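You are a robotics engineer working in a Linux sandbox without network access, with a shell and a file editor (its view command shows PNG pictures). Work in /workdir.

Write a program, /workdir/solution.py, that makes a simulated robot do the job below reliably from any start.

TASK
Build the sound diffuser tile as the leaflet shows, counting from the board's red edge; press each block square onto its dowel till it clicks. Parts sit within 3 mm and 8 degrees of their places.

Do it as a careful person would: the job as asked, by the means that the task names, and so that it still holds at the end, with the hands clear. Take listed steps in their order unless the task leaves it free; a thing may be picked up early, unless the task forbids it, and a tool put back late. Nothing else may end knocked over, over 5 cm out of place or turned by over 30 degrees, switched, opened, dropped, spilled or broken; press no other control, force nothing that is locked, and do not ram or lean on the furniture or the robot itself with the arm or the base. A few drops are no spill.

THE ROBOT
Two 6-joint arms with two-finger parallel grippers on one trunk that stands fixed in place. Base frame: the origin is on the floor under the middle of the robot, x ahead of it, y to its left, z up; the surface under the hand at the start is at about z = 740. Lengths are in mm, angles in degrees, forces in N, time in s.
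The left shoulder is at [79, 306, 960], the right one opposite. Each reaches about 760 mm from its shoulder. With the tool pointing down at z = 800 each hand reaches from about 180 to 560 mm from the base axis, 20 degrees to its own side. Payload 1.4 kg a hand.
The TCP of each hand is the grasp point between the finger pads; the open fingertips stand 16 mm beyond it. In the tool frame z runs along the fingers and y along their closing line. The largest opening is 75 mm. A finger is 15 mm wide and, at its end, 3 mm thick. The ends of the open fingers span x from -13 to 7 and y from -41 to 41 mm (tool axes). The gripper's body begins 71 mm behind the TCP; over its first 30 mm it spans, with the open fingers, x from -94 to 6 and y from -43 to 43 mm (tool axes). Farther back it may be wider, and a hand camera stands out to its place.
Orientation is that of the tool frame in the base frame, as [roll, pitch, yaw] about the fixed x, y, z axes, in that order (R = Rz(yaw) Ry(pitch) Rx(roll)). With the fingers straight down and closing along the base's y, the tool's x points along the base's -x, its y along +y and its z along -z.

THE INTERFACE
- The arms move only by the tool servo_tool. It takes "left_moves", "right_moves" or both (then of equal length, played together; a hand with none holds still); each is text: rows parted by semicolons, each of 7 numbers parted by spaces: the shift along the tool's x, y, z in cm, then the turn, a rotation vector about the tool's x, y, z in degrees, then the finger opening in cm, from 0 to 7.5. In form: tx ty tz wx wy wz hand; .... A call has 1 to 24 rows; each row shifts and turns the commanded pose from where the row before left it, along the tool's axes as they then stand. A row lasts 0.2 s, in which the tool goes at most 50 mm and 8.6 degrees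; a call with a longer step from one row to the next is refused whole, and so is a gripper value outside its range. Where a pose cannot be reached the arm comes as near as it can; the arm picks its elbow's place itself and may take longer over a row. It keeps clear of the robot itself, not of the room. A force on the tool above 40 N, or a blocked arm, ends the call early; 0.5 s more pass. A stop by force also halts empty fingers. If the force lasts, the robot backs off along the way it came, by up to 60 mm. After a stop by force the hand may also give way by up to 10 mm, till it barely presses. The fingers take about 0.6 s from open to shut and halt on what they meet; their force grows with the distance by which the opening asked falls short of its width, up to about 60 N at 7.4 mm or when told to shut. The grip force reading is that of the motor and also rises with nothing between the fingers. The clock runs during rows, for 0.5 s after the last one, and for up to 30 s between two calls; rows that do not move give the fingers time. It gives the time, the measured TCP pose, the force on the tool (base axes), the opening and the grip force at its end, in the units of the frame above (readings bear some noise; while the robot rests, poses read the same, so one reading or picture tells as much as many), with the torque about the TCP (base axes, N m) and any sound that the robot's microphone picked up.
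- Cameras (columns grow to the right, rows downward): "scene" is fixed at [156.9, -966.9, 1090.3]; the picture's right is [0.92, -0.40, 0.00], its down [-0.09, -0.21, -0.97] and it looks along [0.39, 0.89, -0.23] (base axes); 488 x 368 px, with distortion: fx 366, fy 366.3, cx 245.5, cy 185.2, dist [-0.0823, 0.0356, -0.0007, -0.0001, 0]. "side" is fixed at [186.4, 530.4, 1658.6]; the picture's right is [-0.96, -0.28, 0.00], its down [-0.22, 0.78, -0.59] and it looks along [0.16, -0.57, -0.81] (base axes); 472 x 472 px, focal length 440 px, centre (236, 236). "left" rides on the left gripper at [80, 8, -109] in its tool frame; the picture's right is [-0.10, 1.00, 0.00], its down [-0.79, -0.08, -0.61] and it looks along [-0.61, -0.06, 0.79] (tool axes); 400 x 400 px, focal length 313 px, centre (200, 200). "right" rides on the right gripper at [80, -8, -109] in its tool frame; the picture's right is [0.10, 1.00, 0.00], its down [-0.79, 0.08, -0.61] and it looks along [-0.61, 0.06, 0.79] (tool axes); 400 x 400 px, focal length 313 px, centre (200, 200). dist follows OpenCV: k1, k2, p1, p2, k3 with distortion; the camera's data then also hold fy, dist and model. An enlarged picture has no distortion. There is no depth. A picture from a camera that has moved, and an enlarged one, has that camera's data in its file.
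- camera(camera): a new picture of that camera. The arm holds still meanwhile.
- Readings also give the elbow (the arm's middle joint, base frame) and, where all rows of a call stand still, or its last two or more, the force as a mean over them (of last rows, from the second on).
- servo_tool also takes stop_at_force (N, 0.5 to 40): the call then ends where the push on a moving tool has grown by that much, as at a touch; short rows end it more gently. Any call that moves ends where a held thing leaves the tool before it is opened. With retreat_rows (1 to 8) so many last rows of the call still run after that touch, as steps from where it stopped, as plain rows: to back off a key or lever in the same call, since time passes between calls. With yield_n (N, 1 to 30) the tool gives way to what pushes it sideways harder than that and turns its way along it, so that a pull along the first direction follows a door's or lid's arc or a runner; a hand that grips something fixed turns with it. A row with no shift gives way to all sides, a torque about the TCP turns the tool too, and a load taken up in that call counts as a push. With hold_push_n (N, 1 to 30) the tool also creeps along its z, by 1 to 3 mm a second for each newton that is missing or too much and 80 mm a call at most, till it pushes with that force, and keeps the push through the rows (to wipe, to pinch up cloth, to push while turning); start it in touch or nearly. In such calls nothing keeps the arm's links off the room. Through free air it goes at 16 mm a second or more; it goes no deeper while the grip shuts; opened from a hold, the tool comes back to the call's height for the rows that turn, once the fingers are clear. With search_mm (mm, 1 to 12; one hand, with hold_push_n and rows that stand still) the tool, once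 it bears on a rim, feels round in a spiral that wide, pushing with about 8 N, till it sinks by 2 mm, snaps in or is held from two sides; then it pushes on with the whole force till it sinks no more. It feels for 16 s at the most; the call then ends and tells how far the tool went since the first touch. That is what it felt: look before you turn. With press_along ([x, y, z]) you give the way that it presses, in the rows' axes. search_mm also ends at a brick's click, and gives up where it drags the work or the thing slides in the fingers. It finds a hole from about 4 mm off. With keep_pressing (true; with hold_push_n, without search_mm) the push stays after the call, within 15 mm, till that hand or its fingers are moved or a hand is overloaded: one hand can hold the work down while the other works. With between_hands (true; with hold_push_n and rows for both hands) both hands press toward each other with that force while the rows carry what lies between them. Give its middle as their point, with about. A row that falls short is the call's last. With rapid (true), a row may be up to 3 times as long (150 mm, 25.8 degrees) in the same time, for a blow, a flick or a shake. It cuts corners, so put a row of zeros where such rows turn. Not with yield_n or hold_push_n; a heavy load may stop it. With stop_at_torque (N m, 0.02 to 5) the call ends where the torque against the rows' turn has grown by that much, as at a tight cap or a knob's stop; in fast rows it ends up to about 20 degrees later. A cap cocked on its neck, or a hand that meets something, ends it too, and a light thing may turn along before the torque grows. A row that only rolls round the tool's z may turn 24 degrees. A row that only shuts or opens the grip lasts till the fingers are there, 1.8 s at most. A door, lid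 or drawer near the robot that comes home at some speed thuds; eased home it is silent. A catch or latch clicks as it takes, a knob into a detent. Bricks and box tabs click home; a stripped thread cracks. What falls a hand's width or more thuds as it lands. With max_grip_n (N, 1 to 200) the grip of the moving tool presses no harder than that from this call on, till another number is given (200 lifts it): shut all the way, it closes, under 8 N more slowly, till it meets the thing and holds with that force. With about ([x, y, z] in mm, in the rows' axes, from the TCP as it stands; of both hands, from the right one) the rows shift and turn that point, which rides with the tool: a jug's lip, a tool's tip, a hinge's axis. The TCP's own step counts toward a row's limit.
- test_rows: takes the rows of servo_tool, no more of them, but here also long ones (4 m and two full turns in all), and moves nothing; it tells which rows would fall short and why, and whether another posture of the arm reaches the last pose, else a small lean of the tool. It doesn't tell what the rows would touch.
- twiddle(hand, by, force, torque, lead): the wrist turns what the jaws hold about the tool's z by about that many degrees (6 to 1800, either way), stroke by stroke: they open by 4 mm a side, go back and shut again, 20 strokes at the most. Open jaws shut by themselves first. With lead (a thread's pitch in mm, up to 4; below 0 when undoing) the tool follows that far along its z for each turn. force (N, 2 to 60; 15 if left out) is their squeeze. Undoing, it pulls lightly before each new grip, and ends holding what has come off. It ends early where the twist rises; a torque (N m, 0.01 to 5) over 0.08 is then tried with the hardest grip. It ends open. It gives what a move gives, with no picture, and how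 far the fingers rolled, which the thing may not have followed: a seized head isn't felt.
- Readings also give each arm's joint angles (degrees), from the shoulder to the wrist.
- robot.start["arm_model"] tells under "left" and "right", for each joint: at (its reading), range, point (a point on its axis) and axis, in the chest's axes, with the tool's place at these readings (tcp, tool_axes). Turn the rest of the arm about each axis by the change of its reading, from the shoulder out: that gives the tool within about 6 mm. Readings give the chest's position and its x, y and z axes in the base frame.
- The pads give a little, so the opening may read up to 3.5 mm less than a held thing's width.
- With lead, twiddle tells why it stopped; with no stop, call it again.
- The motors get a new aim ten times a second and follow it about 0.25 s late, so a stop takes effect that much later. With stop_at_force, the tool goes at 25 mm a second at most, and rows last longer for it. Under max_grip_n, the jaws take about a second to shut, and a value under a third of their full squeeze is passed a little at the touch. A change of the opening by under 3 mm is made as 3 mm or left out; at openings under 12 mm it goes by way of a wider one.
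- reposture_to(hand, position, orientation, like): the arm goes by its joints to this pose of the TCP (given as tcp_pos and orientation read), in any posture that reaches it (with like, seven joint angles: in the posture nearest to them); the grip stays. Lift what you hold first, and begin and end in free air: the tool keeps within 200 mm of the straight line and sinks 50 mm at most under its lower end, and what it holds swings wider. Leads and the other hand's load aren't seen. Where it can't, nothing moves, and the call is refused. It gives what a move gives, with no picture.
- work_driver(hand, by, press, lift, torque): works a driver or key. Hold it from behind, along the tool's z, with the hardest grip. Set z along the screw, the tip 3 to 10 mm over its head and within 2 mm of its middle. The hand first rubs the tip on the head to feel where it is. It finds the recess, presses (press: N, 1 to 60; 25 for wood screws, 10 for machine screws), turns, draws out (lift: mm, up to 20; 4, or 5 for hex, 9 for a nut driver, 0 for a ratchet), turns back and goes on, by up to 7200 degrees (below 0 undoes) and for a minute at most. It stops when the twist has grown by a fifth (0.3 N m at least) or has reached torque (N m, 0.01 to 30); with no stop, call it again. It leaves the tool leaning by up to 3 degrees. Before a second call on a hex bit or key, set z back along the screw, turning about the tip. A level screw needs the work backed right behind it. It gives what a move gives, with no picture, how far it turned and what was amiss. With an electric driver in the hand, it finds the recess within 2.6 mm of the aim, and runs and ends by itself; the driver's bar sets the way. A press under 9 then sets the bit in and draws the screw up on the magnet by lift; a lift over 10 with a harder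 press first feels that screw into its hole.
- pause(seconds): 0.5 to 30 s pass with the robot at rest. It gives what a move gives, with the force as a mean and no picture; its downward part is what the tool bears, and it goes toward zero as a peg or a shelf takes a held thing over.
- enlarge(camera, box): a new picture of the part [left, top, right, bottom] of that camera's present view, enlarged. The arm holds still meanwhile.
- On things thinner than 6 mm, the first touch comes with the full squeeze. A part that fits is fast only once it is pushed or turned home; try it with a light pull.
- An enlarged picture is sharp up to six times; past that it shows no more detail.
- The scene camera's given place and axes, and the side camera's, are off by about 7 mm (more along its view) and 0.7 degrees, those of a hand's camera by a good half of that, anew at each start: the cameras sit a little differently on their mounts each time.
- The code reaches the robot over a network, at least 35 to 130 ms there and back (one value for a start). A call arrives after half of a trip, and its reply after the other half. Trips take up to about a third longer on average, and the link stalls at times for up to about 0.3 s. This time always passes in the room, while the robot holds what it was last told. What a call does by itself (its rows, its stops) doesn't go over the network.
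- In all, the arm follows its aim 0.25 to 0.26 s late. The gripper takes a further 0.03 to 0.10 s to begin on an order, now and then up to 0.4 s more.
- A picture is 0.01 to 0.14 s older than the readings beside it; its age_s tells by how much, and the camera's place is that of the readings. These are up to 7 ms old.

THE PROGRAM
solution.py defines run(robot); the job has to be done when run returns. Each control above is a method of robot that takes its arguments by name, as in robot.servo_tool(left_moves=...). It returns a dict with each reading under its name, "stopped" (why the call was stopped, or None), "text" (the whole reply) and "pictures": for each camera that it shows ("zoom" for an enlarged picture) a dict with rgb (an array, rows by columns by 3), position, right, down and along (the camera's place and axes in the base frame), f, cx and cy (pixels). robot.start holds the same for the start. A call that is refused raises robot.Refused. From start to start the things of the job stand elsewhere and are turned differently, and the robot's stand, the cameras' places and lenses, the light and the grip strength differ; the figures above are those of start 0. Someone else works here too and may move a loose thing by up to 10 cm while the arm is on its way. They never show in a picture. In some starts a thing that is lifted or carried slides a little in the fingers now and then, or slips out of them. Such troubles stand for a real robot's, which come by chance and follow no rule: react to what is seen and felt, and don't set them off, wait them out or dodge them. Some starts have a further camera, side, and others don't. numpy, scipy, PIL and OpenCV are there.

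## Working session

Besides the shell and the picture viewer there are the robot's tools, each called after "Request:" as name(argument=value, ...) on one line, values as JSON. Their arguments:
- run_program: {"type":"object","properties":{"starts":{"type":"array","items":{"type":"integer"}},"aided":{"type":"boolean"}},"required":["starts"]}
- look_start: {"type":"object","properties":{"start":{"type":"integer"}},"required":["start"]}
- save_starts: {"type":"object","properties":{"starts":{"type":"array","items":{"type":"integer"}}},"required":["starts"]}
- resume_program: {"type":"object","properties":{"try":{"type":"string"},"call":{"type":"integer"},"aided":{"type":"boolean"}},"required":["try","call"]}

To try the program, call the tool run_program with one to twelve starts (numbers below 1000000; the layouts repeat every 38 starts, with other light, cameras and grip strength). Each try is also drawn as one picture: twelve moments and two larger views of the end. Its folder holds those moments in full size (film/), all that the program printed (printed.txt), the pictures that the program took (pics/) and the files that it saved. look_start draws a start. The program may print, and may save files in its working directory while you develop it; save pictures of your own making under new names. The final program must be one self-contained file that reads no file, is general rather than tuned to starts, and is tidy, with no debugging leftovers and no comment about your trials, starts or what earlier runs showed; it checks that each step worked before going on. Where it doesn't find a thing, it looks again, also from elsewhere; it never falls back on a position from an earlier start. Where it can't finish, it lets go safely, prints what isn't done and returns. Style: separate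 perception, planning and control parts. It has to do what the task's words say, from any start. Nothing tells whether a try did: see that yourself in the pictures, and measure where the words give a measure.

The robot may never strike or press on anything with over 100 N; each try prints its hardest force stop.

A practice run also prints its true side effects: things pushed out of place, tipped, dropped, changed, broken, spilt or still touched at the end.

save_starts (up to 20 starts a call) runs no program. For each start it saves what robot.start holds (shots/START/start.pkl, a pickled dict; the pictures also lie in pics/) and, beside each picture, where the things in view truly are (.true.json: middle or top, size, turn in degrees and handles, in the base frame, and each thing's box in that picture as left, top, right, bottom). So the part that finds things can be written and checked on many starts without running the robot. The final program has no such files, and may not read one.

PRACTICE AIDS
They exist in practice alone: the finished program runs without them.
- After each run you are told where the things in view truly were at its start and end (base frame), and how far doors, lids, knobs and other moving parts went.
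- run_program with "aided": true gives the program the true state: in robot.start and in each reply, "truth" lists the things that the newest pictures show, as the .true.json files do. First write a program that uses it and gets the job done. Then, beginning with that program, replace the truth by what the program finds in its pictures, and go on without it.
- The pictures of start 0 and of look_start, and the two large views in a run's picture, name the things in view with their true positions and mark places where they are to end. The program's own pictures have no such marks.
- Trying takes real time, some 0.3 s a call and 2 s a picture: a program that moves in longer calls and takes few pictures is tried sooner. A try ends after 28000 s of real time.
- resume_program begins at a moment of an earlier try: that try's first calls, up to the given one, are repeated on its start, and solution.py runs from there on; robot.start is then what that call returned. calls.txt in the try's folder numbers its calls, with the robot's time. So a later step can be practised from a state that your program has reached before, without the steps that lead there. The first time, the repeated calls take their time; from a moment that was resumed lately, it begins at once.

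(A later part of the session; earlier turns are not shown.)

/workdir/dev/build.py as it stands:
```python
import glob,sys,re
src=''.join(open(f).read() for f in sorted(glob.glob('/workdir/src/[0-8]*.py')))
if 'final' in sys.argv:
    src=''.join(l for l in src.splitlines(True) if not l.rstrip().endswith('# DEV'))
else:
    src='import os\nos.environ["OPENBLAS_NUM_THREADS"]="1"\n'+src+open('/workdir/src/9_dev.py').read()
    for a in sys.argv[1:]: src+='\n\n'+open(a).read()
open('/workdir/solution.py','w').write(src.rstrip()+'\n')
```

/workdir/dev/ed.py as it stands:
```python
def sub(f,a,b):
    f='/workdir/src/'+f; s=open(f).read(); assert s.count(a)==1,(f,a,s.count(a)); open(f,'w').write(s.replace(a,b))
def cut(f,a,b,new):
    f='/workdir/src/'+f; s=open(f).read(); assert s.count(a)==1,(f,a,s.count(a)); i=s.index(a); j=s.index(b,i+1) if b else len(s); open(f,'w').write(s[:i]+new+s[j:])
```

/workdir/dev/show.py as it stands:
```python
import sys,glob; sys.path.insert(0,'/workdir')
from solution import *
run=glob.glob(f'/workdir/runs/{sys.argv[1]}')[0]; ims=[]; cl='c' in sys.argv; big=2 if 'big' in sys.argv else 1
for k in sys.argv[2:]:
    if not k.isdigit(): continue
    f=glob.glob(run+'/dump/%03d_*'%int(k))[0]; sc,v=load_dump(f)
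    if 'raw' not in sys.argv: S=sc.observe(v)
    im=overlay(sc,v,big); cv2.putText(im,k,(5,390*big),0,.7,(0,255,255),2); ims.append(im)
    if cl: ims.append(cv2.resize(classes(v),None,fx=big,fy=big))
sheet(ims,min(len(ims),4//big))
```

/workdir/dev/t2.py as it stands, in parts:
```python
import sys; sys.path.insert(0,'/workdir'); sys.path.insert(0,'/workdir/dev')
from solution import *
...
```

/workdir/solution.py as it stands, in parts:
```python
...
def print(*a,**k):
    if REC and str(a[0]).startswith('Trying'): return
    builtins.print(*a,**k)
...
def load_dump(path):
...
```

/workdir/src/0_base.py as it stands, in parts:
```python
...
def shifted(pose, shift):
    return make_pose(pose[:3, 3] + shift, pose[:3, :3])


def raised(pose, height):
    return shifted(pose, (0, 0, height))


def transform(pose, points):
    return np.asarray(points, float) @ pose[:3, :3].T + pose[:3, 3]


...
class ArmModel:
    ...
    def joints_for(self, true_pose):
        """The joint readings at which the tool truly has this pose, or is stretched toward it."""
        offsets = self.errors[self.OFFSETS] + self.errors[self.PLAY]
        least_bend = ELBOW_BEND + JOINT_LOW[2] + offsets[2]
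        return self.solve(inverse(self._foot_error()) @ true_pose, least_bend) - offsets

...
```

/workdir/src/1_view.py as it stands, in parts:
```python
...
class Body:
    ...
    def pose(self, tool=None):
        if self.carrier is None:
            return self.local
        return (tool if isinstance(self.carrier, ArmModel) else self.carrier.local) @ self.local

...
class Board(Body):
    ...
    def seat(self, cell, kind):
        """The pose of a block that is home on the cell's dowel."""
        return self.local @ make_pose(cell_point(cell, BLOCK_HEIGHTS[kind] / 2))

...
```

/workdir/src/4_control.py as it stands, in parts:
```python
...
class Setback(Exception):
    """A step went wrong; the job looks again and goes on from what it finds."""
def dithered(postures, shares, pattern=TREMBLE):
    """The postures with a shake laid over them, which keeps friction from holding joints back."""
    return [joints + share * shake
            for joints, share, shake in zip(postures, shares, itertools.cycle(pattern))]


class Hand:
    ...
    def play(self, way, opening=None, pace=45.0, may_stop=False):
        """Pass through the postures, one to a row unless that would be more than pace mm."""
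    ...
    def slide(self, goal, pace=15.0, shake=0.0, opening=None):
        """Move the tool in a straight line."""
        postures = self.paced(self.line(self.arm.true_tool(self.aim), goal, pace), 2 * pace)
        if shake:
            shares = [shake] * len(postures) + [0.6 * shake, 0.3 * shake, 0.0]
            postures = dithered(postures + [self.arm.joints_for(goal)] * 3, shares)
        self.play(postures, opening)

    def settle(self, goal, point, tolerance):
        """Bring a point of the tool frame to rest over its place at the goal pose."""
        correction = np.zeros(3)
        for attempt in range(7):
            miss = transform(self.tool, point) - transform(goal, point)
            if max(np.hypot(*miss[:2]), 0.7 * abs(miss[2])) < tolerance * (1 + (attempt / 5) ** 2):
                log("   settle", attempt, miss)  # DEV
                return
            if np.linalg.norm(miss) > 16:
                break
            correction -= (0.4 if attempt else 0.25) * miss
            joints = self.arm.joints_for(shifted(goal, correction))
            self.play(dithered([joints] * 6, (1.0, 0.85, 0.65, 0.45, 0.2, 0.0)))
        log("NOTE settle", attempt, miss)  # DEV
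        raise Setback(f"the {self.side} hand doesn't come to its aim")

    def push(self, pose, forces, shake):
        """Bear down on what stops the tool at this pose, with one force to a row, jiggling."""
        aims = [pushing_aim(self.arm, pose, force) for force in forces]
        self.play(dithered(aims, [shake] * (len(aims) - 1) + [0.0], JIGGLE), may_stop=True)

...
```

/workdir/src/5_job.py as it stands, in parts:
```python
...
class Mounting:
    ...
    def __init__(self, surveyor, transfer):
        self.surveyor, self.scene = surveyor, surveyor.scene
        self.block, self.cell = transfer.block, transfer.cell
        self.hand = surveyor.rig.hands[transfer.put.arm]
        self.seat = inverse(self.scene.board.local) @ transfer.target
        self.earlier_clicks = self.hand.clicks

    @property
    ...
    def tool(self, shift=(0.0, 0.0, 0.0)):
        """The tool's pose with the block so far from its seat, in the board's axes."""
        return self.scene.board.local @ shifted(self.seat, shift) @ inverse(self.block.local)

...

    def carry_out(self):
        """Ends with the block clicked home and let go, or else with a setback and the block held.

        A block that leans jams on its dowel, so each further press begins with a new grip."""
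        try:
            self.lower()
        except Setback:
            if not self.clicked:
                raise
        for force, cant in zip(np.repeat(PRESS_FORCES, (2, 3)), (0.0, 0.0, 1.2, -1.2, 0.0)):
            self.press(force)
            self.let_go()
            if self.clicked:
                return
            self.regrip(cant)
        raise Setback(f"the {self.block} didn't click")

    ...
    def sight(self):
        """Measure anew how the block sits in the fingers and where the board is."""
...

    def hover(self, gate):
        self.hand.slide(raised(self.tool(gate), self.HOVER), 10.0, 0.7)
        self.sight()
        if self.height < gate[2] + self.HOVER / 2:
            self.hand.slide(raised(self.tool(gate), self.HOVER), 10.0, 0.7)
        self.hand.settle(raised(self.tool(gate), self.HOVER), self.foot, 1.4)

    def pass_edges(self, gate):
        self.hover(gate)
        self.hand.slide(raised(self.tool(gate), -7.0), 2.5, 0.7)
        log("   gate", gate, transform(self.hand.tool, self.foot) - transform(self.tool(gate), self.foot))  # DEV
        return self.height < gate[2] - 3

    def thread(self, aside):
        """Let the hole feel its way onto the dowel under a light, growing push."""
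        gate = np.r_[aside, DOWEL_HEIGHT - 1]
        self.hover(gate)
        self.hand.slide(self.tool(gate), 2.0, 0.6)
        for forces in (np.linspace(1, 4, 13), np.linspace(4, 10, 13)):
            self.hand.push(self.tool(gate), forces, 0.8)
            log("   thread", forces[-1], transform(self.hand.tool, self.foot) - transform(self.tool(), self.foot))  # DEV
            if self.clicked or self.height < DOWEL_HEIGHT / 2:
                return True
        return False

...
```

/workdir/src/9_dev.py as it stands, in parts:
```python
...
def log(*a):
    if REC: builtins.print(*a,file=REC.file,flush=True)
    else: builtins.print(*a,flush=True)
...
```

```bash
cd /workdir; sed -n '1,142p;218,623p' src/1_view.py
```

```text
# ======================================================================================
# Perception
# ======================================================================================

COLOURS = ("beige", "orange", "purple", "grey", "red", "dowel", "pale")
BEIGE, ORANGE, PURPLE, GREY, RED, DOWEL, PALE = range(len(COLOURS))
TAKEN_FOR = {BEIGE: DOWEL, ORANGE: DOWEL, PURPLE: GREY, GREY: GREY}  # in mirrored light
OUTLINE, CREASE, THIN_LINE, SHEEN = range(4)
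GRAZING = 0.35  # a face seen more obliquely than this sine mirrors the table and loses its colour

Marks = namedtuple("Marks", "point along outward colour form length")
Hits = namedtuple("Hits", "body depth facing")


def ramp(values, low, high):
    return np.clip((values - low) / (high - low), 0.0, 1.0)


class View:
    """One picture of a hand camera, with its pixels sorted into the colours of the job."""

    def __init__(self, arm, picture, opening):
        self.arm, self.opening = arm, opening
        self.picture, self.truth = picture, REC and REC.last and REC.last.get("truth")  # DEV
        self.rgb = np.asarray(picture["rgb"], np.float32)
        self.size = np.array(self.rgb.shape[1::-1])
        self.focal = picture["f"]
        self.middle = np.array([picture["cx"], picture["cy"]]) - 0.5
        self.joints = arm.solve(read_camera_pose(picture) @ inverse(arm.mount))
        self.place()
        gripper = self._gripper_mask()
        margin = 2 * int(self.focal / 90) + 1
        self.free = cv2.dilate(gripper, np.ones((margin, margin), np.uint8)) == 0
        self.colours = self._sort_colours(gripper)

    def place(self):
        """Take the true poses of the tool and the camera from the arm's model."""
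        self.tool = self.arm.true_tool(self.joints)
        self.camera = self.tool @ self.arm.true_mount()

    def to_camera(self, points):
        return (points - self.camera[:3, 3]) @ self.camera[:3, :3]

    def project(self, points):
        seen = self.to_camera(points)
        return seen[..., :2] / np.maximum(seen[..., 2:], 1.0) * self.focal + self.middle

    def sensitivity(self, points, normals):
        """Rows: pixels along the normal per motion of the point's body in the base frame."""
        seen = self.to_camera(points)
        slope = np.c_[normals, -np.sum(normals * seen[:, :2], axis=1) / seen[:, 2]]
        slope = slope * (self.focal / seen[:, 2:]) @ self.camera[:3, :3].T
        return np.c_[slope, np.cross(points, slope)]

    def rays(self, pixels):
        slopes = (pixels - self.middle) / self.focal
        return np.c_[slopes, np.ones(len(pixels))] @ self.camera[:3, :3].T

    def inside(self, pixels, border=0):
        return np.all((pixels >= border) & (pixels <= self.size - 1 - border), axis=-1)

    def at(self, image, pixels):
        index = np.clip(np.rint(pixels), 0, self.size - 1).astype(int)
        return image[index[..., 1], index[..., 0]]

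    def shows(self, pixels):
        return self.inside(pixels) & self.at(self.free, pixels)

    def flatten(self, image, origin, across, down, shape):
        """The image as it lies on a plane: pixel (i, j) is at origin + j across + i down."""
        lens = np.array([[self.focal, 0, self.middle[0]], [0, self.focal, self.middle[1]],
                         [0, 0, 1]])
        plane = np.array([across, down, origin - self.camera[:3, 3]], float).T
        warp = lens @ self.camera[:3, :3].T @ plane
        flat = cv2.warpPerspective(image.astype(np.float32), warp, (shape[1], shape[0]),
                                   flags=cv2.INTER_LINEAR | cv2.WARP_INVERSE_MAP)
        rows, columns = np.ogrid[:shape[0], :shape[1]]
        flat[warp[2, 0] * columns + warp[2, 1] * rows + warp[2, 2] < 10] = 0
        return flat

    def _gripper_mask(self):
        pieces = [box_corners((101, 150, 40)) + (-44, 0, -81)]
        for sign in (-1, 1):
            sections = [finger_corners(sign, self.opening, s) for s in FINGER_SECTIONS]
            pieces += [np.r_[a, b] for a, b in zip(sections, sections[1:])]
        mask = np.zeros(self.rgb.shape[:2], np.uint8)
        for piece in pieces:
            pixels = np.rint(self.project(transform(self.tool, piece))).astype(np.int32)
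            cv2.fillConvexPoly(mask, cv2.convexHull(pixels), 1)
        return mask

    def _white_balance(self, tint, light, gripper):
        """The camera's tint on colourless things: first the gripper's, then the table's."""
        if self.arm.neutral is None:
            core = cv2.erode(gripper, np.ones((31, 31), np.uint8)) > 0
            self.arm.neutral = np.median(tint[core], axis=0)
        bright = self.free & (light > 0.5 * np.percentile(light[self.free], 80))
        tints = tint[bright & (self.rgb.max(axis=2) < 250)][::5]
        neutral = self.arm.neutral
        for _ in range(4):
            near = tints[np.linalg.norm(tints - neutral, axis=1) < 0.1]
            if len(near) < 400:
                return self.arm.neutral
            neutral = near.mean(axis=0)
        self.arm.neutral = 0.7 * self.arm.neutral + 0.3 * neutral
        return neutral

    def _sort_colours(self, gripper):
        smooth = cv2.GaussianBlur(self.rgb, (0, 0), 0.8)
        logs, light = np.log(smooth + 6) + 0.2 * (smooth / 255) ** 4, smooth.mean(axis=2)
        tint = logs[..., :2] - logs[..., 1:]
        tint = tint - self._white_balance(tint, light, gripper)
        reddish, yellowish = tint[..., 0], tint[..., 1]
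        light = light / max(np.percentile(light[self.free], 85), 1.0)
        purple = ramp(0.5 * reddish - yellowish, 0.3, 0.5) * ramp(yellowish, -0.1, -0.25)
        red = ramp(reddish - 0.5 * yellowish, 0.55, 0.8) * (1 - purple)
        rest = 1 - purple - red
        deep = rest * ramp(yellowish + reddish, 0.7, 0.9)
        orange = deep * ramp(reddish - 0.3 * yellowish, 0.17, 0.27)
        beige = (rest - deep) * ramp(yellowish + 0.3 * reddish, 0.11, 0.19)
        grey = (rest - deep - beige) * ramp(light, 0.62, 0.42)
        pale = rest - deep - beige - grey
        brown = beige * ramp(light, 0.5, 0.38)  # may also be orange in shade, or grey mirroring wood
        rusty = brown * ramp(reddish - 0.7 * yellowish, 0.05, 0.15)
        return np.dstack([beige, orange + rusty, purple, grey + brown - rusty, red, deep - orange,
                          pale]).astype(np.float32)


def line_marks(view, start, end, outward, colour, form):
    """Evenly spaced points of a straight edge, to be looked for in the picture."""
    pixels = np.clip(view.project(np.array([start, end])), -400, 800)
    count = int(np.clip(np.linalg.norm(pixels[1] - pixels[0]) / 7, 2, 36))
    shares = 0.04 + 0.92 * (np.arange(count)[:, None] + 0.5) / count
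    return Marks(start + shares * (end - start), np.tile(unit(end - start), (count, 1)),
                 np.tile(outward, (count, 1)), np.full(count, colour), np.full(count, form),
                 np.full(count, 0.9 * np.linalg.norm(end - start) / count))


def join_marks(parts):
    return Marks(*(np.concatenate(field) for field in zip(*parts)))


    def marks(self, view):
        half, _, top = self.size / 2
        axes = self.local[:3, :3]

        def line(start, end, outward, colour, form):
            ends = transform(self.local, [(*start, top), (*end, top)])
            return line_marks(view, *ends, axes @ (*outward, 0), colour, form)

        parts = self.box_marks(view, skip=[(0, 1, 1)])
        for y, sign in ((half, 1), (half - RED_WIDTH, -1)):
            parts.append(line((-half, y), (half, y), (0, sign), RED, OUTLINE))
        for at in PITCH * np.arange(-2, 3):
            parts.append(line((at, -2 * PITCH), (at, 2 * PITCH), (1, 0), BEIGE, THIN_LINE))
            parts.append(line((-2 * PITCH, at), (2 * PITCH, at), (0, 1), BEIGE, THIN_LINE))
        turns = np.radians([0, 45, 90, 135, 180, 225, 270, 315])
        heights = DOWEL_HEIGHT * np.array([1, 1, 0.5, 0, 0, 0, 0.5, 1])
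        for cell in self.dowels:
            foot = transform(self.local, cell_point(cell))
            away = foot - view.camera[:3, 3]
            angles = np.arctan2(away[1], away[0]) + turns
            outward = np.c_[np.cos(angles), np.sin(angles), np.zeros(8)]
            parts.append(Marks(foot + DOWEL_RADIUS * outward + np.outer(heights, (0, 0, 1)),
                               outward[:, [1, 0, 2]] * (-1, 1, 0), outward, np.full(8, DOWEL),
                               np.full(8, OUTLINE), np.full(8, 2.0)))
        return parts


class Leaflet(Body):
    def __init__(self, local):
        super().__init__(LEAFLET_SIZE, local)

    def plan_points(self, points):
        """Where points (x, y) of the board are drawn in the leaflet's view from above."""
        flat = np.asarray(points)[:, :2] * PLAN_SCALE + PLAN_MIDDLE
        return transform(self.local, np.c_[flat, np.full(len(flat), self.size[2] / 2)])

    def marks(self, view):
        h = BOARD_SIZE[0] / 2
        r = h - RED_WIDTH
        edges = (((-h, h), (h, h), (0, 1), RED), ((-h, r), (h, r), (0, -1), RED),
                 ((-h, -h), (h, -h), (0, -1), BEIGE), ((-h, -h), (-h, r), (-1, 0), BEIGE),
                 ((h, -h), (h, r), (1, 0), BEIGE))
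        return [line_marks(view, *self.plan_points([start, end]),
                           self.local[:3, :2] @ outward, colour, OUTLINE)
                for start, end, outward, colour in edges]


def finger_marks(view):
    """The outline of the open fingers, which tells how the camera sits on the tool."""
    parts = []
    for sign in (-1, 1):
        tip, waist, hip, root = (finger_corners(sign, view.opening, s) for s in FINGER_SECTIONS[:4])
        edges = ((tip[1], waist[1], (0, sign, 0)), (waist[1], root[1], (0, sign, 0)),
                 (tip[3], waist[3], (0, -sign, 0)), (waist[3], hip[3], (0, -sign, 0)),
                 (tip[0], tip[1], (0, 0, 1)))
        parts += [line_marks(view, *transform(view.tool, [start, end]),
                             view.tool[:3, :3] @ outward, GREY, OUTLINE)
                  for start, end, outward in edges]
    return parts


def cast(view, bodies, pixels):
    """For each pixel, the index of the nearest body seen there (or -1), its depth and the sine
    of the angle at which the ray meets it."""
    rays = view.rays(pixels)
    nearest, depth = np.full(len(pixels), -1), np.full(len(pixels), np.inf)
    facing = np.zeros(len(pixels))
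    for index, body in enumerate(bodies):
        pose = body.pose(view.tool)
        corners = view.project(transform(pose, box_corners(body.size)))
        near = np.flatnonzero(np.all((pixels >= corners.min(axis=0))
                                     & (pixels <= corners.max(axis=0)), axis=1))
        eye = transform(inverse(pose), view.camera[:3, 3])
        way = rays[near] @ pose[:3, :3] + 1e-12
        a, b = (-body.size / 2 - eye) / way, (body.size / 2 - eye) / way
        enter, leave = np.minimum(a, b).max(axis=1), np.maximum(a, b).min(axis=1)
        hit = (enter < leave) & (enter > 0) & (enter < depth[near])
        nearest[near[hit]], depth[near[hit]] = index, enter[hit]
        facing[near[hit]] = np.max(abs(unit(way)) * (np.minimum(a, b) == enter[:, None]), axis=1)[hit]
    return Hits(nearest, depth, facing)


def render(view, bodies, stride=2):
    """The hits of the whole picture, as grids of every stride-th pixel."""
    columns, rows = np.meshgrid(*(np.arange(0, n, stride) for n in view.size))
    hits = cast(view, bodies, np.c_[columns.ravel(), rows.ravel()].astype(float))
    return Hits(*(field.reshape(rows.shape) for field in hits))


class EdgeMatch:
    """The bodies' unhidden edge points, each paired with the edge found near it in a picture."""
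    STEP, FLANK = 0.5, 2.0  # pixels

    def __init__(self, view, bodies, fitted, fingers):
        groups = [(bodies.index(body), body.marks(view)) for body in fitted]
        groups += [(-1, finger_marks(view))] if fingers else []
        marks = join_marks([part for _, parts in groups for part in parts])
        owner = np.concatenate([np.full(len(part.point), index)
                                for index, parts in groups for part in parts])
        pixel = view.project(marks.point)
        along = view.project(marks.point + 0.1 * marks.along) - pixel
        normal = unit(along)[:, ::-1] * (1, -1)
        outward = view.project(marks.point + 0.1 * marks.outward) - pixel
        normal *= np.where(np.sum(normal * outward, axis=1) < 0, -1, 1)[:, None]
        half = np.minimum(5 * np.linalg.norm(along, axis=1) * marks.length, 4.0)
        along = unit(along) * half[:, None]
        depth = view.to_camera(marks.point)[:, 2]
        keep = view.inside(pixel, 5) & (depth > 25)
        for probe in (along, -along, -2.5 * normal, 2.5 * normal):
            other, other_depth, _ = cast(view, bodies, pixel + probe)
            keep &= (owner < 0) | (view.at(view.free, pixel + probe)
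                                   & ((other == owner) | (other_depth > depth - 3)))
        behind = np.array([body.colour for body in bodies] + [-1])[other]
        self.contrast = ((marks.form == OUTLINE) & (behind != marks.colour))[keep]
        self.view, self.owner, self.point = view, owner[keep], marks.point[keep]
        self.pixel, self.normal, self.along = pixel[keep], normal[keep], along[keep]
        self.colour, self.form = marks.colour[keep], marks.form[keep]
        self.slack = np.hypot(1.0, 0.35 * view.focal / depth[keep])  # pixels
        self.found, self.weight = self.pixel, np.zeros(len(self.pixel))

    def search(self, reach):
        """Find each point's edge within reach pixels along its normal."""
        flank = int(self.FLANK / self.STEP)
        count = int(np.ceil(reach.max() / self.STEP)) + flank
        offsets = self.STEP * np.arange(-count, count + 1)
        line = self.pixel[:, None] + offsets[:, None] * self.normal[:, None]
        profile = np.mean([cv2.remap(self.view.rgb, np.float32(line + share * self.along[:, None]),
                                     None, cv2.INTER_LINEAR, borderMode=cv2.BORDER_REPLICATE)
                           for share in np.linspace(-1, 1, 7)], axis=0)
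        profile = cv2.GaussianBlur(profile, (7, 1), 1.1)
        light = profile.mean(axis=2)
        level = cv2.blur(light, (13, 1)) + 25
        signal = np.dstack([light, 2 * (profile[..., :2] - profile[..., 1:])])
        step = np.linalg.norm(np.gradient(signal, self.STEP, axis=1), axis=2) / level
        groove = (np.minimum(np.roll(light, 3, 1), np.roll(light, -3, 1)) - light) / level
        ridge = (np.roll(light, 3, 1) + np.roll(light, -3, 1) - 2 * light) / level
        strength = np.where((self.form == THIN_LINE)[:, None], ridge, step)
        index = np.clip(np.rint(line), 0, self.view.size - 1).astype(int)
        own = self.view.colours[index[..., 1], index[..., 0], self.colour[:, None]]
        within, beyond = np.roll(own, flank, 1), np.roll(own, -flank, 1)
        fits = within * np.where(self.contrast[:, None], 1 - 0.7 * beyond, 0.5 + 0.5 * beyond)
        fits = np.maximum(fits, 0.3 * (self.form == SHEEN)[:, None])
        before, after = np.roll(strength, 1, 1), np.roll(strength, -1, 1)
        peak = (strength >= before) & (strength > after) & (strength > 0.012)
        peak &= (abs(offsets) <= reach[:, None]) & ((self.form != THIN_LINE)[:, None] | (groove > 0))
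        quality = peak * fits * abs(strength) / (abs(strength) + 0.05)
        best = np.argmax(quality * np.exp(-0.7 * (offsets / reach[:, None]) ** 2), axis=1)
        pick = np.arange(len(best)), best
        curve = np.minimum(before[pick] - 2 * strength[pick] + after[pick], -1e-9)
        fine = np.clip(0.5 * (before[pick] - after[pick]) / curve, -0.5, 0.5)
        self.found = self.pixel + (offsets[best] + self.STEP * fine)[:, None] * self.normal
        self.weight = np.where(quality[pick] > 0.08, quality[pick], 0.0)

    def misses(self):
        return np.sum((self.found - self.view.project(self.point)) * self.normal, axis=1)


class Sighting(namedtuple("Sighting", "area colour marks edges")):
    """What a picture says of a body: the pixels where it should show, the share of them in
    its colour, the edge points in view and the share of them that lie on an edge."""

    @property
    def quality(self):
        return self.colour * self.edges

    @property
    def good(self):
        return self.marks >= 8 and self.edges > 0.55 and self.colour + self.edges > 1.35

    @property
    def bad(self):
        return self.area > 900 and self.colour + (self.edges if self.marks >= 8 else self.colour) < 0.9

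    @property
    def doubtful(self):
        return self.bad or (self.marks >= 16 and not self.good)


UNSEEN = Sighting(0, 0.0, 0, 0.0)


def tile_sighting(board, sightings):
    """The sighting of the board and the blocks on it, taken as one."""
    area, colour, marks, edges = np.array([UNSEEN] + [
        sighting for body, sighting in sightings.items() if board in (body, body.carrier)]).T
    return Sighting(area.sum(), area @ colour / max(area.sum(), 1),
                    marks.sum(), marks @ edges / max(marks.sum(), 1))


class Scene:
    """The things and both arms' errors, estimated together by an iterated Kalman filter."""
    SLOTS = 22
    EDGE_NOISE = 0.7  # pixels

    def __init__(self, start):
        self.arms = {side: ArmModel(side, start) for side in SIDES}
        self.clear()

    def clear(self):
        for arm in self.arms.values():
            arm.errors = np.zeros_like(arm.errors)
        self.bodies = []
        self.board = self.leaflet = self.plan = None
        self.covariance = np.diag(np.r_[ArmModel.PRIOR, ArmModel.PRIOR,
                                        np.zeros(6 * self.SLOTS)] ** 2)

    @property
    def blocks(self):
        return [body for body in self.bodies if isinstance(body, Block)]

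    @property
    def loose(self):
        return [block for block in self.blocks if block.carrier is None]

    @property
    def resting(self):
        return [block for block in self.blocks if not isinstance(block.carrier, ArmModel)]

    @property
    def complete(self):
        """Whether the place of every block is known."""
        return bool(self.plan) and len(self.blocks) >= len(self.plan)

    def load(self, arm):
        return next((block for block in self.blocks if block.carrier is arm), None)

    @staticmethod
    def _index(thing):
        if isinstance(thing, ArmModel):
            return np.arange(24) + (0 if thing.side == "left" else 24)
        return np.arange(6) + 48 + 6 * thing.slot

    def add(self, body):
        body.slot = min(set(range(self.SLOTS)) - {other.slot for other in self.bodies})
        self.bodies.append(body)

    def remove(self, body):
        self._fade(self._index(body), 0.0)
        self.bodies.remove(body)

    def assign(self, body, carrier, local):
        """Give the body a new carrier and pose, unrelated to the old ones."""
        body.carrier, body.local = carrier, local
        self._fade(self._index(body), 0.0)

    def _fade(self, index, share):
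        self.covariance[index] *= share
        self.covariance[:, index] *= share

    def doubt(self, body, deviations):
        """Allow for a motion of the body, given along and about its own axes."""
        index = self._index(body)
        self.covariance[index, index] += deviations ** 2

    def doubt_slide(self, body, mm, degrees):
        """Allow for the body's having slid and turned on a level surface."""
        index = self._index(body)
        axes = np.kron(np.eye(2), body.pose()[:3, :3].T) * spread([mm, mm, 0], [0, 0, degrees])
        self.covariance[np.ix_(index, index)] += axes @ axes.T

    def _renew_play(self, view):
        """The joints' play changes from one picture to the next."""
        index, kept = self._index(view.arm)[ArmModel.PLAY], 0.5
        self._fade(index, kept)
        view.arm.errors[ArmModel.PLAY] *= kept
        self.covariance[index, index] += (1 - kept ** 2) * ArmModel.PRIOR[ArmModel.PLAY] ** 2

    def snapshot(self):
        return (self.covariance.copy(), [(arm, arm.errors.copy()) for arm in self.arms.values()],
                [(body, body.local) for body in self.bodies])

    def restore(self, snapshot):
        covariance, arms, bodies = snapshot
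        self.covariance, self.bodies = covariance.copy(), [body for body, _ in bodies]
        for arm, errors in arms:
            arm.errors = errors.copy()
        for body, local in bodies:
            body.local = local

    def present(self, view):
        """The bodies that may show in the view."""
        bodies = []
        for body in self.bodies:
            if body.carrier is view.arm or not isinstance(body.carrier, ArmModel):
                corners = transform(body.pose(view.tool), box_corners(body.size))
                pixels = view.project(corners)
                if (np.all(pixels.max(axis=0) > 0) and np.all(pixels.min(axis=0) < view.size)
                        and view.to_camera(corners)[:, 2].max() > 30):
                    bodies.append(body)
        return bodies

    def _rows(self, view, bodies, owners, slopes):
        """How points of the bodies move in the picture with each number of the state."""
        tool, camera = view.arm.error_motions(view.joints)
        rows = np.zeros((len(slopes), len(self.covariance)))
        rows[:, self._index(view.arm)] = -slopes @ camera
        for owner in np.unique(owners):
            own = np.flatnonzero(owners == owner)
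            carrier = view.arm
            if owner >= 0:
                body, carrier = bodies[owner], bodies[owner].carrier
                rows[np.ix_(own, self._index(body))] = slopes[own] @ adjoint(body.pose(view.tool))
            if carrier is not None:
                motions = tool if carrier is view.arm else adjoint(carrier.pose())
                rows[np.ix_(own, self._index(carrier))] += slopes[own] @ motions
        return rows

    def _apply(self, snapshot, change):
        _, arms, bodies = snapshot
        for arm, errors in arms:
            arm.errors = errors + change[self._index(arm)]
        for body, local in bodies:
            body.local = local @ from_step(change[self._index(body)])

    def align(self, view, body, seen):
        """Shift the state, as a start for a fit, till the body shows where the pose seen does."""
        corners = np.repeat(box_corners(body.size), 2, axis=0)
        normals = np.tile(np.eye(2), (8, 1))
        points = transform(body.pose(view.tool), corners)
        misses = np.sum((view.project(transform(seen, corners)) - view.project(points)) * normals, 1)
        rows = self._rows(view, [body], np.zeros(16, int), view.sensitivity(points, normals))
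        spreads = rows @ self.covariance @ rows.T + 25 * np.eye(16)
        self._apply(self.snapshot(), self.covariance @ rows.T @ np.linalg.solve(spreads, misses))

    def fit(self, view, ignore=(), fingers=False):
        """Bring the state into line with the edges in the view; returns each body's sighting."""
        self._renew_play(view)
        view.place()
        prior, covariance = self.snapshot(), self.covariance
        bodies = self.present(view)
        fitted = [body for body in bodies if body not in ignore]
        if not fitted and not fingers:
            return self._sightings(view, bodies, None)
        change, identity = np.zeros(len(covariance)), np.eye(len(covariance))
        gain, limit = identity, 14.0
        for _ in range(6):
            match = EdgeMatch(view, bodies, fitted, fingers)
            if not len(match.point):
                break
            rows = self._rows(view, bodies, match.owner, view.sensitivity(match.point, match.normal))
            reach = np.minimum(3 * np.sqrt(np.sum(rows @ covariance * rows, axis=1) + 1), limit)
            last, limit = limit <= 2, max(2.0, 0.55 * reach.max())
            reach = np.maximum(reach, 2 * match.slack)
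            match.search(reach)
            misses = match.misses() + rows @ change
            for scale in (0.5, 0.3, 0.2):
                weight = match.weight / (1 + ((misses - rows @ change) / (scale * reach)) ** 2) ** 2
                weighted = rows.T * weight / (self.EDGE_NOISE * match.slack) ** 2
                gain = identity + covariance @ (weighted @ rows)
                change = np.linalg.solve(gain, covariance @ (weighted @ misses))
            self._apply(prior, change)
            view.place()
            match.weight[abs(misses - rows @ change) > match.slack] = 0
            if last:
                break
        covariance = np.linalg.solve(gain, covariance)
        self.covariance = (covariance + covariance.T) / 2
        return self._sightings(view, bodies, match)

    @staticmethod
    def _sightings(view, bodies, match):
        stride = 3
        labels, _, facing = render(view, bodies, stride)
        labels[~view.free[::stride, ::stride] | (facing < GRAZING)] = -1
        colours = view.colours[::stride, ::stride]
        sightings = {}
        for index, body in enumerate(bodies):
            own = colours[labels == index][:, list(body.own_colours)].sum(axis=1)
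            hits = match.weight[match.owner == index] > 0 if match else []
            share = 1.0 if not body.own_colours else float(own.mean()) if len(own) else 0.0
            sightings[body] = Sighting(len(own) * stride ** 2, share, len(hits),
                                       float(np.mean(hits)) if len(hits) else 0.0)
        return sightings

    def observe(self, view, fingers=False):
        """Fit the view; things that don't match get a wider search and are else left out."""
        for block in self.blocks:
            if block.carrier is None:
                self.doubt_slide(block, 0.15, 0.3)
        before = self.snapshot()
        sightings = self.fit(view, fingers=fingers)
        odd = [body for body, sighting in sightings.items() if sighting.doubtful]
        if not odd:
            return sightings
        self.restore(before)
        for body in odd:
            self._widen(body)
        wider = self.fit(view, fingers=fingers)
        failed = [body for body in odd if not wider.get(body, UNSEEN).good]
        if not failed:
            return wider
        self.restore(before)
        for body in set(odd) - set(failed):
            self._widen(body)
        final = self.fit(view, ignore=failed, fingers=fingers)
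        return {**final, **{body: sightings[body] for body in failed}}

    def _widen(self, body):
        if isinstance(body.carrier, ArmModel):
            self.doubt(body, spread(4.0, 6.0))
        elif body.carrier is None:
            self.doubt_slide(body, 5.0, 8.0 if isinstance(body, Block) else 2.0)
        else:
            self.doubt_slide(body, 0.5, 2.0)
```

```bash
cd /workdir; cat > /tmp/e.py <<'EOF'
import sys; sys.path.insert(0,'/workdir/dev')
from ed import *
cut('4_control.py','    def settle(self, goal','    def push(','''    def settle(self, goal, point, tolerance, trim=(0.0, 0.0, 0.0)):
        """Bring a point of the tool frame to rest over its place at the goal pose. The trim is
        the shift of the aim that makes up for the arm's trailing; returns its new value."""
        for attempt in range(7):
            miss = transform(self.tool, point) - transform(goal, point)
            trim = trim - (0.4 if attempt else 0.3) * miss
            if max(np.hypot(*miss[:2]), 0.7 * abs(miss[2])) < tolerance * (1 + (attempt / 5) ** 2):
                log("   settle", attempt, miss, trim)  # DEV
                return trim
            if np.linalg.norm(miss) > 16:
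                break
            joints = self.arm.joints_for(shifted(goal, trim))
            self.play(dithered([joints] * 6, (1.0, 0.85, 0.65, 0.45, 0.2, 0.0)))
        log("NOTE settle", attempt, miss)  # DEV
        raise Setback(f"the {self.side} hand doesn't come to its aim")

''')
sub('5_job.py','''        self.earlier_clicks = self.hand.clicks
''','''        self.earlier_clicks, self.trim = self.hand.clicks, np.zeros(3)
''')
cut('5_job.py','    def hover(self, gate):','        log("   gate"','''    def aim(self, gate, height):
        return shifted(raised(self.tool(gate), height), self.trim)

    def hover(self, gate):
        self.hand.slide(self.aim(gate, self.HOVER), 10.0, 0.7)
        aimed = transform(self.tool(), self.foot) - transform(self.hand.tool, self.foot)
        self.sight()
        if np.linalg.norm(transform(self.tool() - self.hand.tool, self.foot) - aimed) > 2:
            self.hand.slide(self.aim(gate, self.HOVER), 10.0, 0.7)
        self.trim = self.hand.settle(raised(self.tool(gate), self.HOVER), self.foot, 1.4, self.trim)

    def pass_edges(self, gate):
        self.hover(gate)
        self.hand.slide(self.aim(gate, -8.0), 2.5, 0.7)
''')
sub('5_job.py','self.hand.slide(self.tool(gate), 2.0, 0.6)','self.hand.slide(self.aim(gate, 0.0), 2.0, 0.6)')
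sub('5_job.py','self.hand.push(self.tool(gate), forces, 0.8)','self.hand.push(self.aim(gate, 0.0), forces, 0.8)')
cut('5_job.py','''    @property
    def height(self):''','    def carry_out','''    @property
    def offset(self):
        """Of the block's foot from its seat."""
        return transform(self.hand.tool, self.foot) - transform(self.tool(), self.foot)

    @property
    def height(self):
        return self.offset[2]

''')
sub('5_job.py','''        aimed = transform(self.tool(), self.foot) - transform(self.hand.tool, self.foot)
        self.sight()
        if np.linalg.norm(transform(self.tool() - self.hand.tool, self.foot) - aimed) > 2:''','''        reckoned = self.offset
        self.sight()
        if np.linalg.norm(self.offset - reckoned) > 2:''')
EOF
python3 /tmp/e.py; python3 dev/build.py; python3 dev/show.py 028_start79 c 60 61 62 63; grep -n "orange block \[2[67]" runs/028_start79/log.txt
```

```text
120:TRANSFER 399.5 211 orange block [262.  171.6] left [-133.2   15. ] (2, 0) [ 5.2 15. ]
154:TRANSFER 538.6 282 orange block [261.5 171.9] left [47.  8.] (3, 1) [-85.2   8. ]
```

View /workdir/view/a.png

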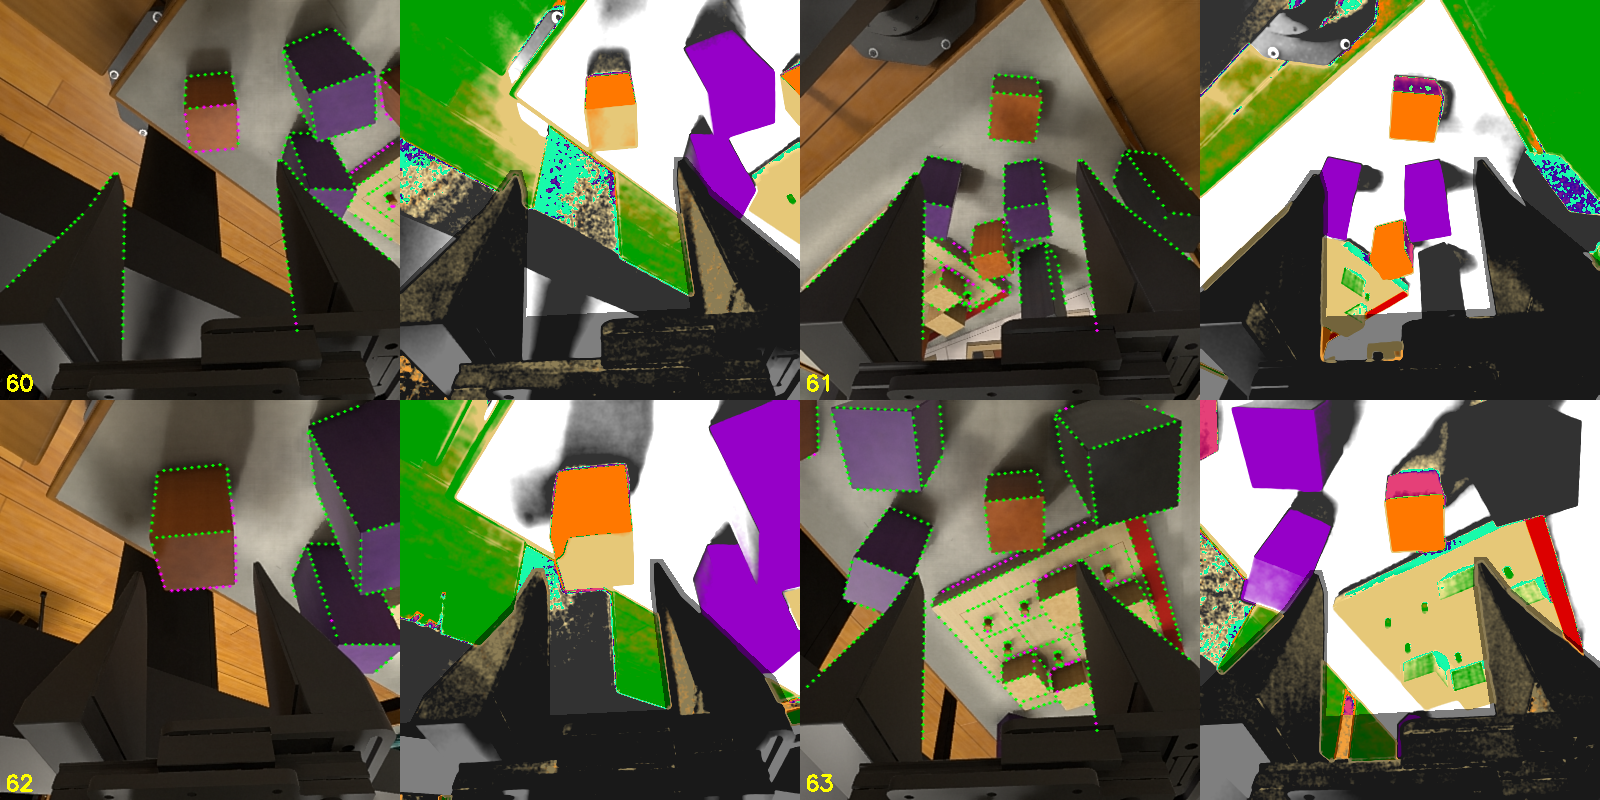

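```bash
cd /workdir; grep "   see" runs/028_*/log.txt | sed 's/runs.028_start//; s/.log.txt://; s/  */ /g; s/call [0-9]* //; s/\[[^]]*\]//; s/(\[.*//' | awk '{printf "%s; ", $0}' | sed 's/ see//g; s/None//g' | fold -w 220; cat > /tmp/g.py <<'EOF'
import sys,glob; sys.path.insert(0,'/workdir')
from solution import *
for k,pts in ((60,[(212,128),(365,190)]),(62,[(195,165)]),(63,[(200,200),(215,125)])):
    sc,v=load_dump(glob.glob('runs/028_start79/dump/%03d_*'%k)[0])
    s=cv2.GaussianBlur(v.rgb,(0,0),3); L=np.log(s+6)+.2*(s/255)**4; t=L[...,:2]-L[...,1:]-v.arm.neutral
    for x,y in pts: print(k,s[y,x],t[y,x].round(2).tolist(),v.arm.neutral.round(2).tolist())
EOF
python3 /tmp/g.py
```

```text
76 41 weak Board  2169 0.94 56 0.45 ; 76 78 weak Board  7137 0.94 105 0.50 ; 76 79 weak Board  7020 0.93 78 0.53 ; 76 95 weak Board  7200 0.95 91 0.52 ; 76 109 weak Board  3528 0.92 46 0.50 ; 76 110 weak Board  3006 0.90
 47 0.36 ; 76 126 weak Board  3438 0.91 64 0.44 ; 76 128 weak Board  3798 0.94 57 0.44 ; 76 128 weak grey   3861 0.23 23 0.91 ; 76 129 weak Board  1827 0.97 17 0.53 ; 76 129 weak purple (2, 2)  3654 0.43 22 0.59 ; 76 130
 weak purple (2, 2)  4653 0.49 22 0.73 ; 77 37 BAD beige   6795 0.00 54 0.00 ; 77 38 weak Board  1611 0.88 24 0.50 ; 77 38 BAD beige   3024 0.00 35 0.00 ; 77 39 BAD beige   1953 0.00 41 0.00 ; 77 98 weak Board  6174 0.92
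 77 0.48 ; 77 138 weak purple (2, 2)  3456 0.49 26 0.62 ; 79 36 weak Board  1602 0.96 51 0.53 ; 79 60 weak orange   3843 0.47 39 0.51 ; 79 62 weak orange   9432 0.58 63 0.65 ; 79 84 weak Board  6282 0.93 84 0.54 ; 79 118
 weak Board  2160 0.93 21 0.52 ; 79 129 weak Board  3690 0.91 55 0.44 ; 84 31 BAD beige   6228 0.06 53 0.00 ; 84 35 BAD beige   1638 0.02 17 0.00 ; 84 36 BAD beige   1071 0.00 15 0.07 ; 84 38 BAD beige   2952 0.05 35 0.0
0 ; 84 39 BAD beige   2151 0.00 41 0.02 ; 84 54 weak purple   1197 0.91 16 0.38 ; 84 66 weak Board  6588 0.94 126 0.53 ; 84 67 weak Board  5301 0.92 76 0.54 ; 84 73 weak Board  9837 0.95 127 0.50 ; 84 74 weak Board  8856
 0.91 90 0.40 ; 84 87 weak Board  1611 0.83 63 0.51 ; 84 113 weak Board  2331 0.97 21 0.48 ; 84 114 weak Board  2520 0.96 18 0.39 ; 84 121 weak Board  1233 0.95 16 0.38 ; 84 144 weak Board  3762 0.90 56 0.43 ; 86 59 weak
 Board  7308 0.94 74 0.45 ; 86 65 weak Board  5472 0.93 123 0.51 ; 86 66 weak Board  4734 0.95 84 0.51 ; 86 68 weak beige (2, 3)  1764 0.62 17 0.65 ; 86 69 weak beige (2, 3)  2142 0.53 20 0.60 ; 86 70 BAD beige (2, 3)  1
809 0.37 17 0.29 ; 86 71 BAD beige (2, 3)  1134 0.23 12 0.08 ; 86 78 weak Board  11781 0.94 116 0.50 ; 86 79 weak Board  12780 0.94 119 0.35 ; 86 85 weak Board  3717 0.89 55 0.36 ; 86 93 weak Board  3969 0.89 60 0.55 ; 8
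6 113 weak Board  3186 0.96 28 0.50 ; 86 113 weak purple (2, 2)  2286 0.40 17 0.53 ; 86 114 BAD purple (2, 2)  2772 0.33 19 0.37 ; 86 115 BAD purple (2, 2)  1332 0.17 9 0.22 ; 86 117 weak Board  7344 1.00 99 0.44 ; 86 11
8 weak Board  4113 0.89 58 0.45 ; 86 120 weak Board  2673 0.98 19 0.42 ; 89 69 weak grey   6318 0.59 71 0.75 ; 89 76 weak beige (2, 3)  1278 0.62 16 0.69 ; 89 113 weak Board  4176 0.97 60 0.47 ; 91 58 weak Board  2295 0.
92 53 0.53 ; 91 70 BAD beige (2, 3)  936 0.39 7 0.71 ; 91 71 weak Board  5004 0.92 73 0.45 ; 91 72 weak Board  3609 0.92 53 0.32 ; 91 75 weak Board  12609 0.98 90 0.53 ; 91 77 weak beige (2, 3)  1710 0.51 16 0.75 ; 91 84
 weak Board  6327 0.93 95 0.49 ; 91 85 weak Board  6498 0.96 85 0.54 ; 91 91 weak Board  2727 0.89 55 0.53 ; 91 92 weak Board  1692 0.90 23 0.43 ; 91 93 weak Board  4905 0.93 80 0.42 ; 91 95 weak Board  6804 0.96 71 0.55
 ; 91 120 weak Board  3708 0.93 55 0.38 ; 91 128 weak Board  3960 0.91 58 0.47 ; 99 100 weak Board  2097 0.86 67 0.51 ; 99 116 weak Board  6399 0.92 90 0.51 ; 99 117 weak Board  5634 0.90 72 0.47 ; 99 118 weak Board  423
9 0.92 61 0.54 ; 99 125 weak Board  4050 0.94 61 0.46 ; 99 126 weak purple (2, 2)  2835 0.46 19 0.68 ; 99 127 weak purple (2, 2)  3645 0.39 19 0.63 ; 99 128 BAD purple (2, 2)  1881 0.26 10 0.20 ; 60 [164.1 103.2  69.5] [0.41999998688697815, 0.27000001072883606] [0.05000000074505806, 0.10999999940395355]
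60 [211.5 184.8 137.8] [0.11999999731779099, 0.2199999988079071] [0.05000000074505806, 0.10999999940395355]
62 [111.1  70.2  49.2] [0.3799999952316284, 0.20000000298023224] [0.05999999865889549, 0.11999999731779099]
63 [217.4 190.3 144.3] [0.11999999731779099, 0.1899999976158142] [0.05000000074505806, 0.10999999940395355]
63 [150.4  79.9  36.2] [0.5699999928474426, 0.6000000238418579] [0.05000000074505806, 0.10999999940395355]
```

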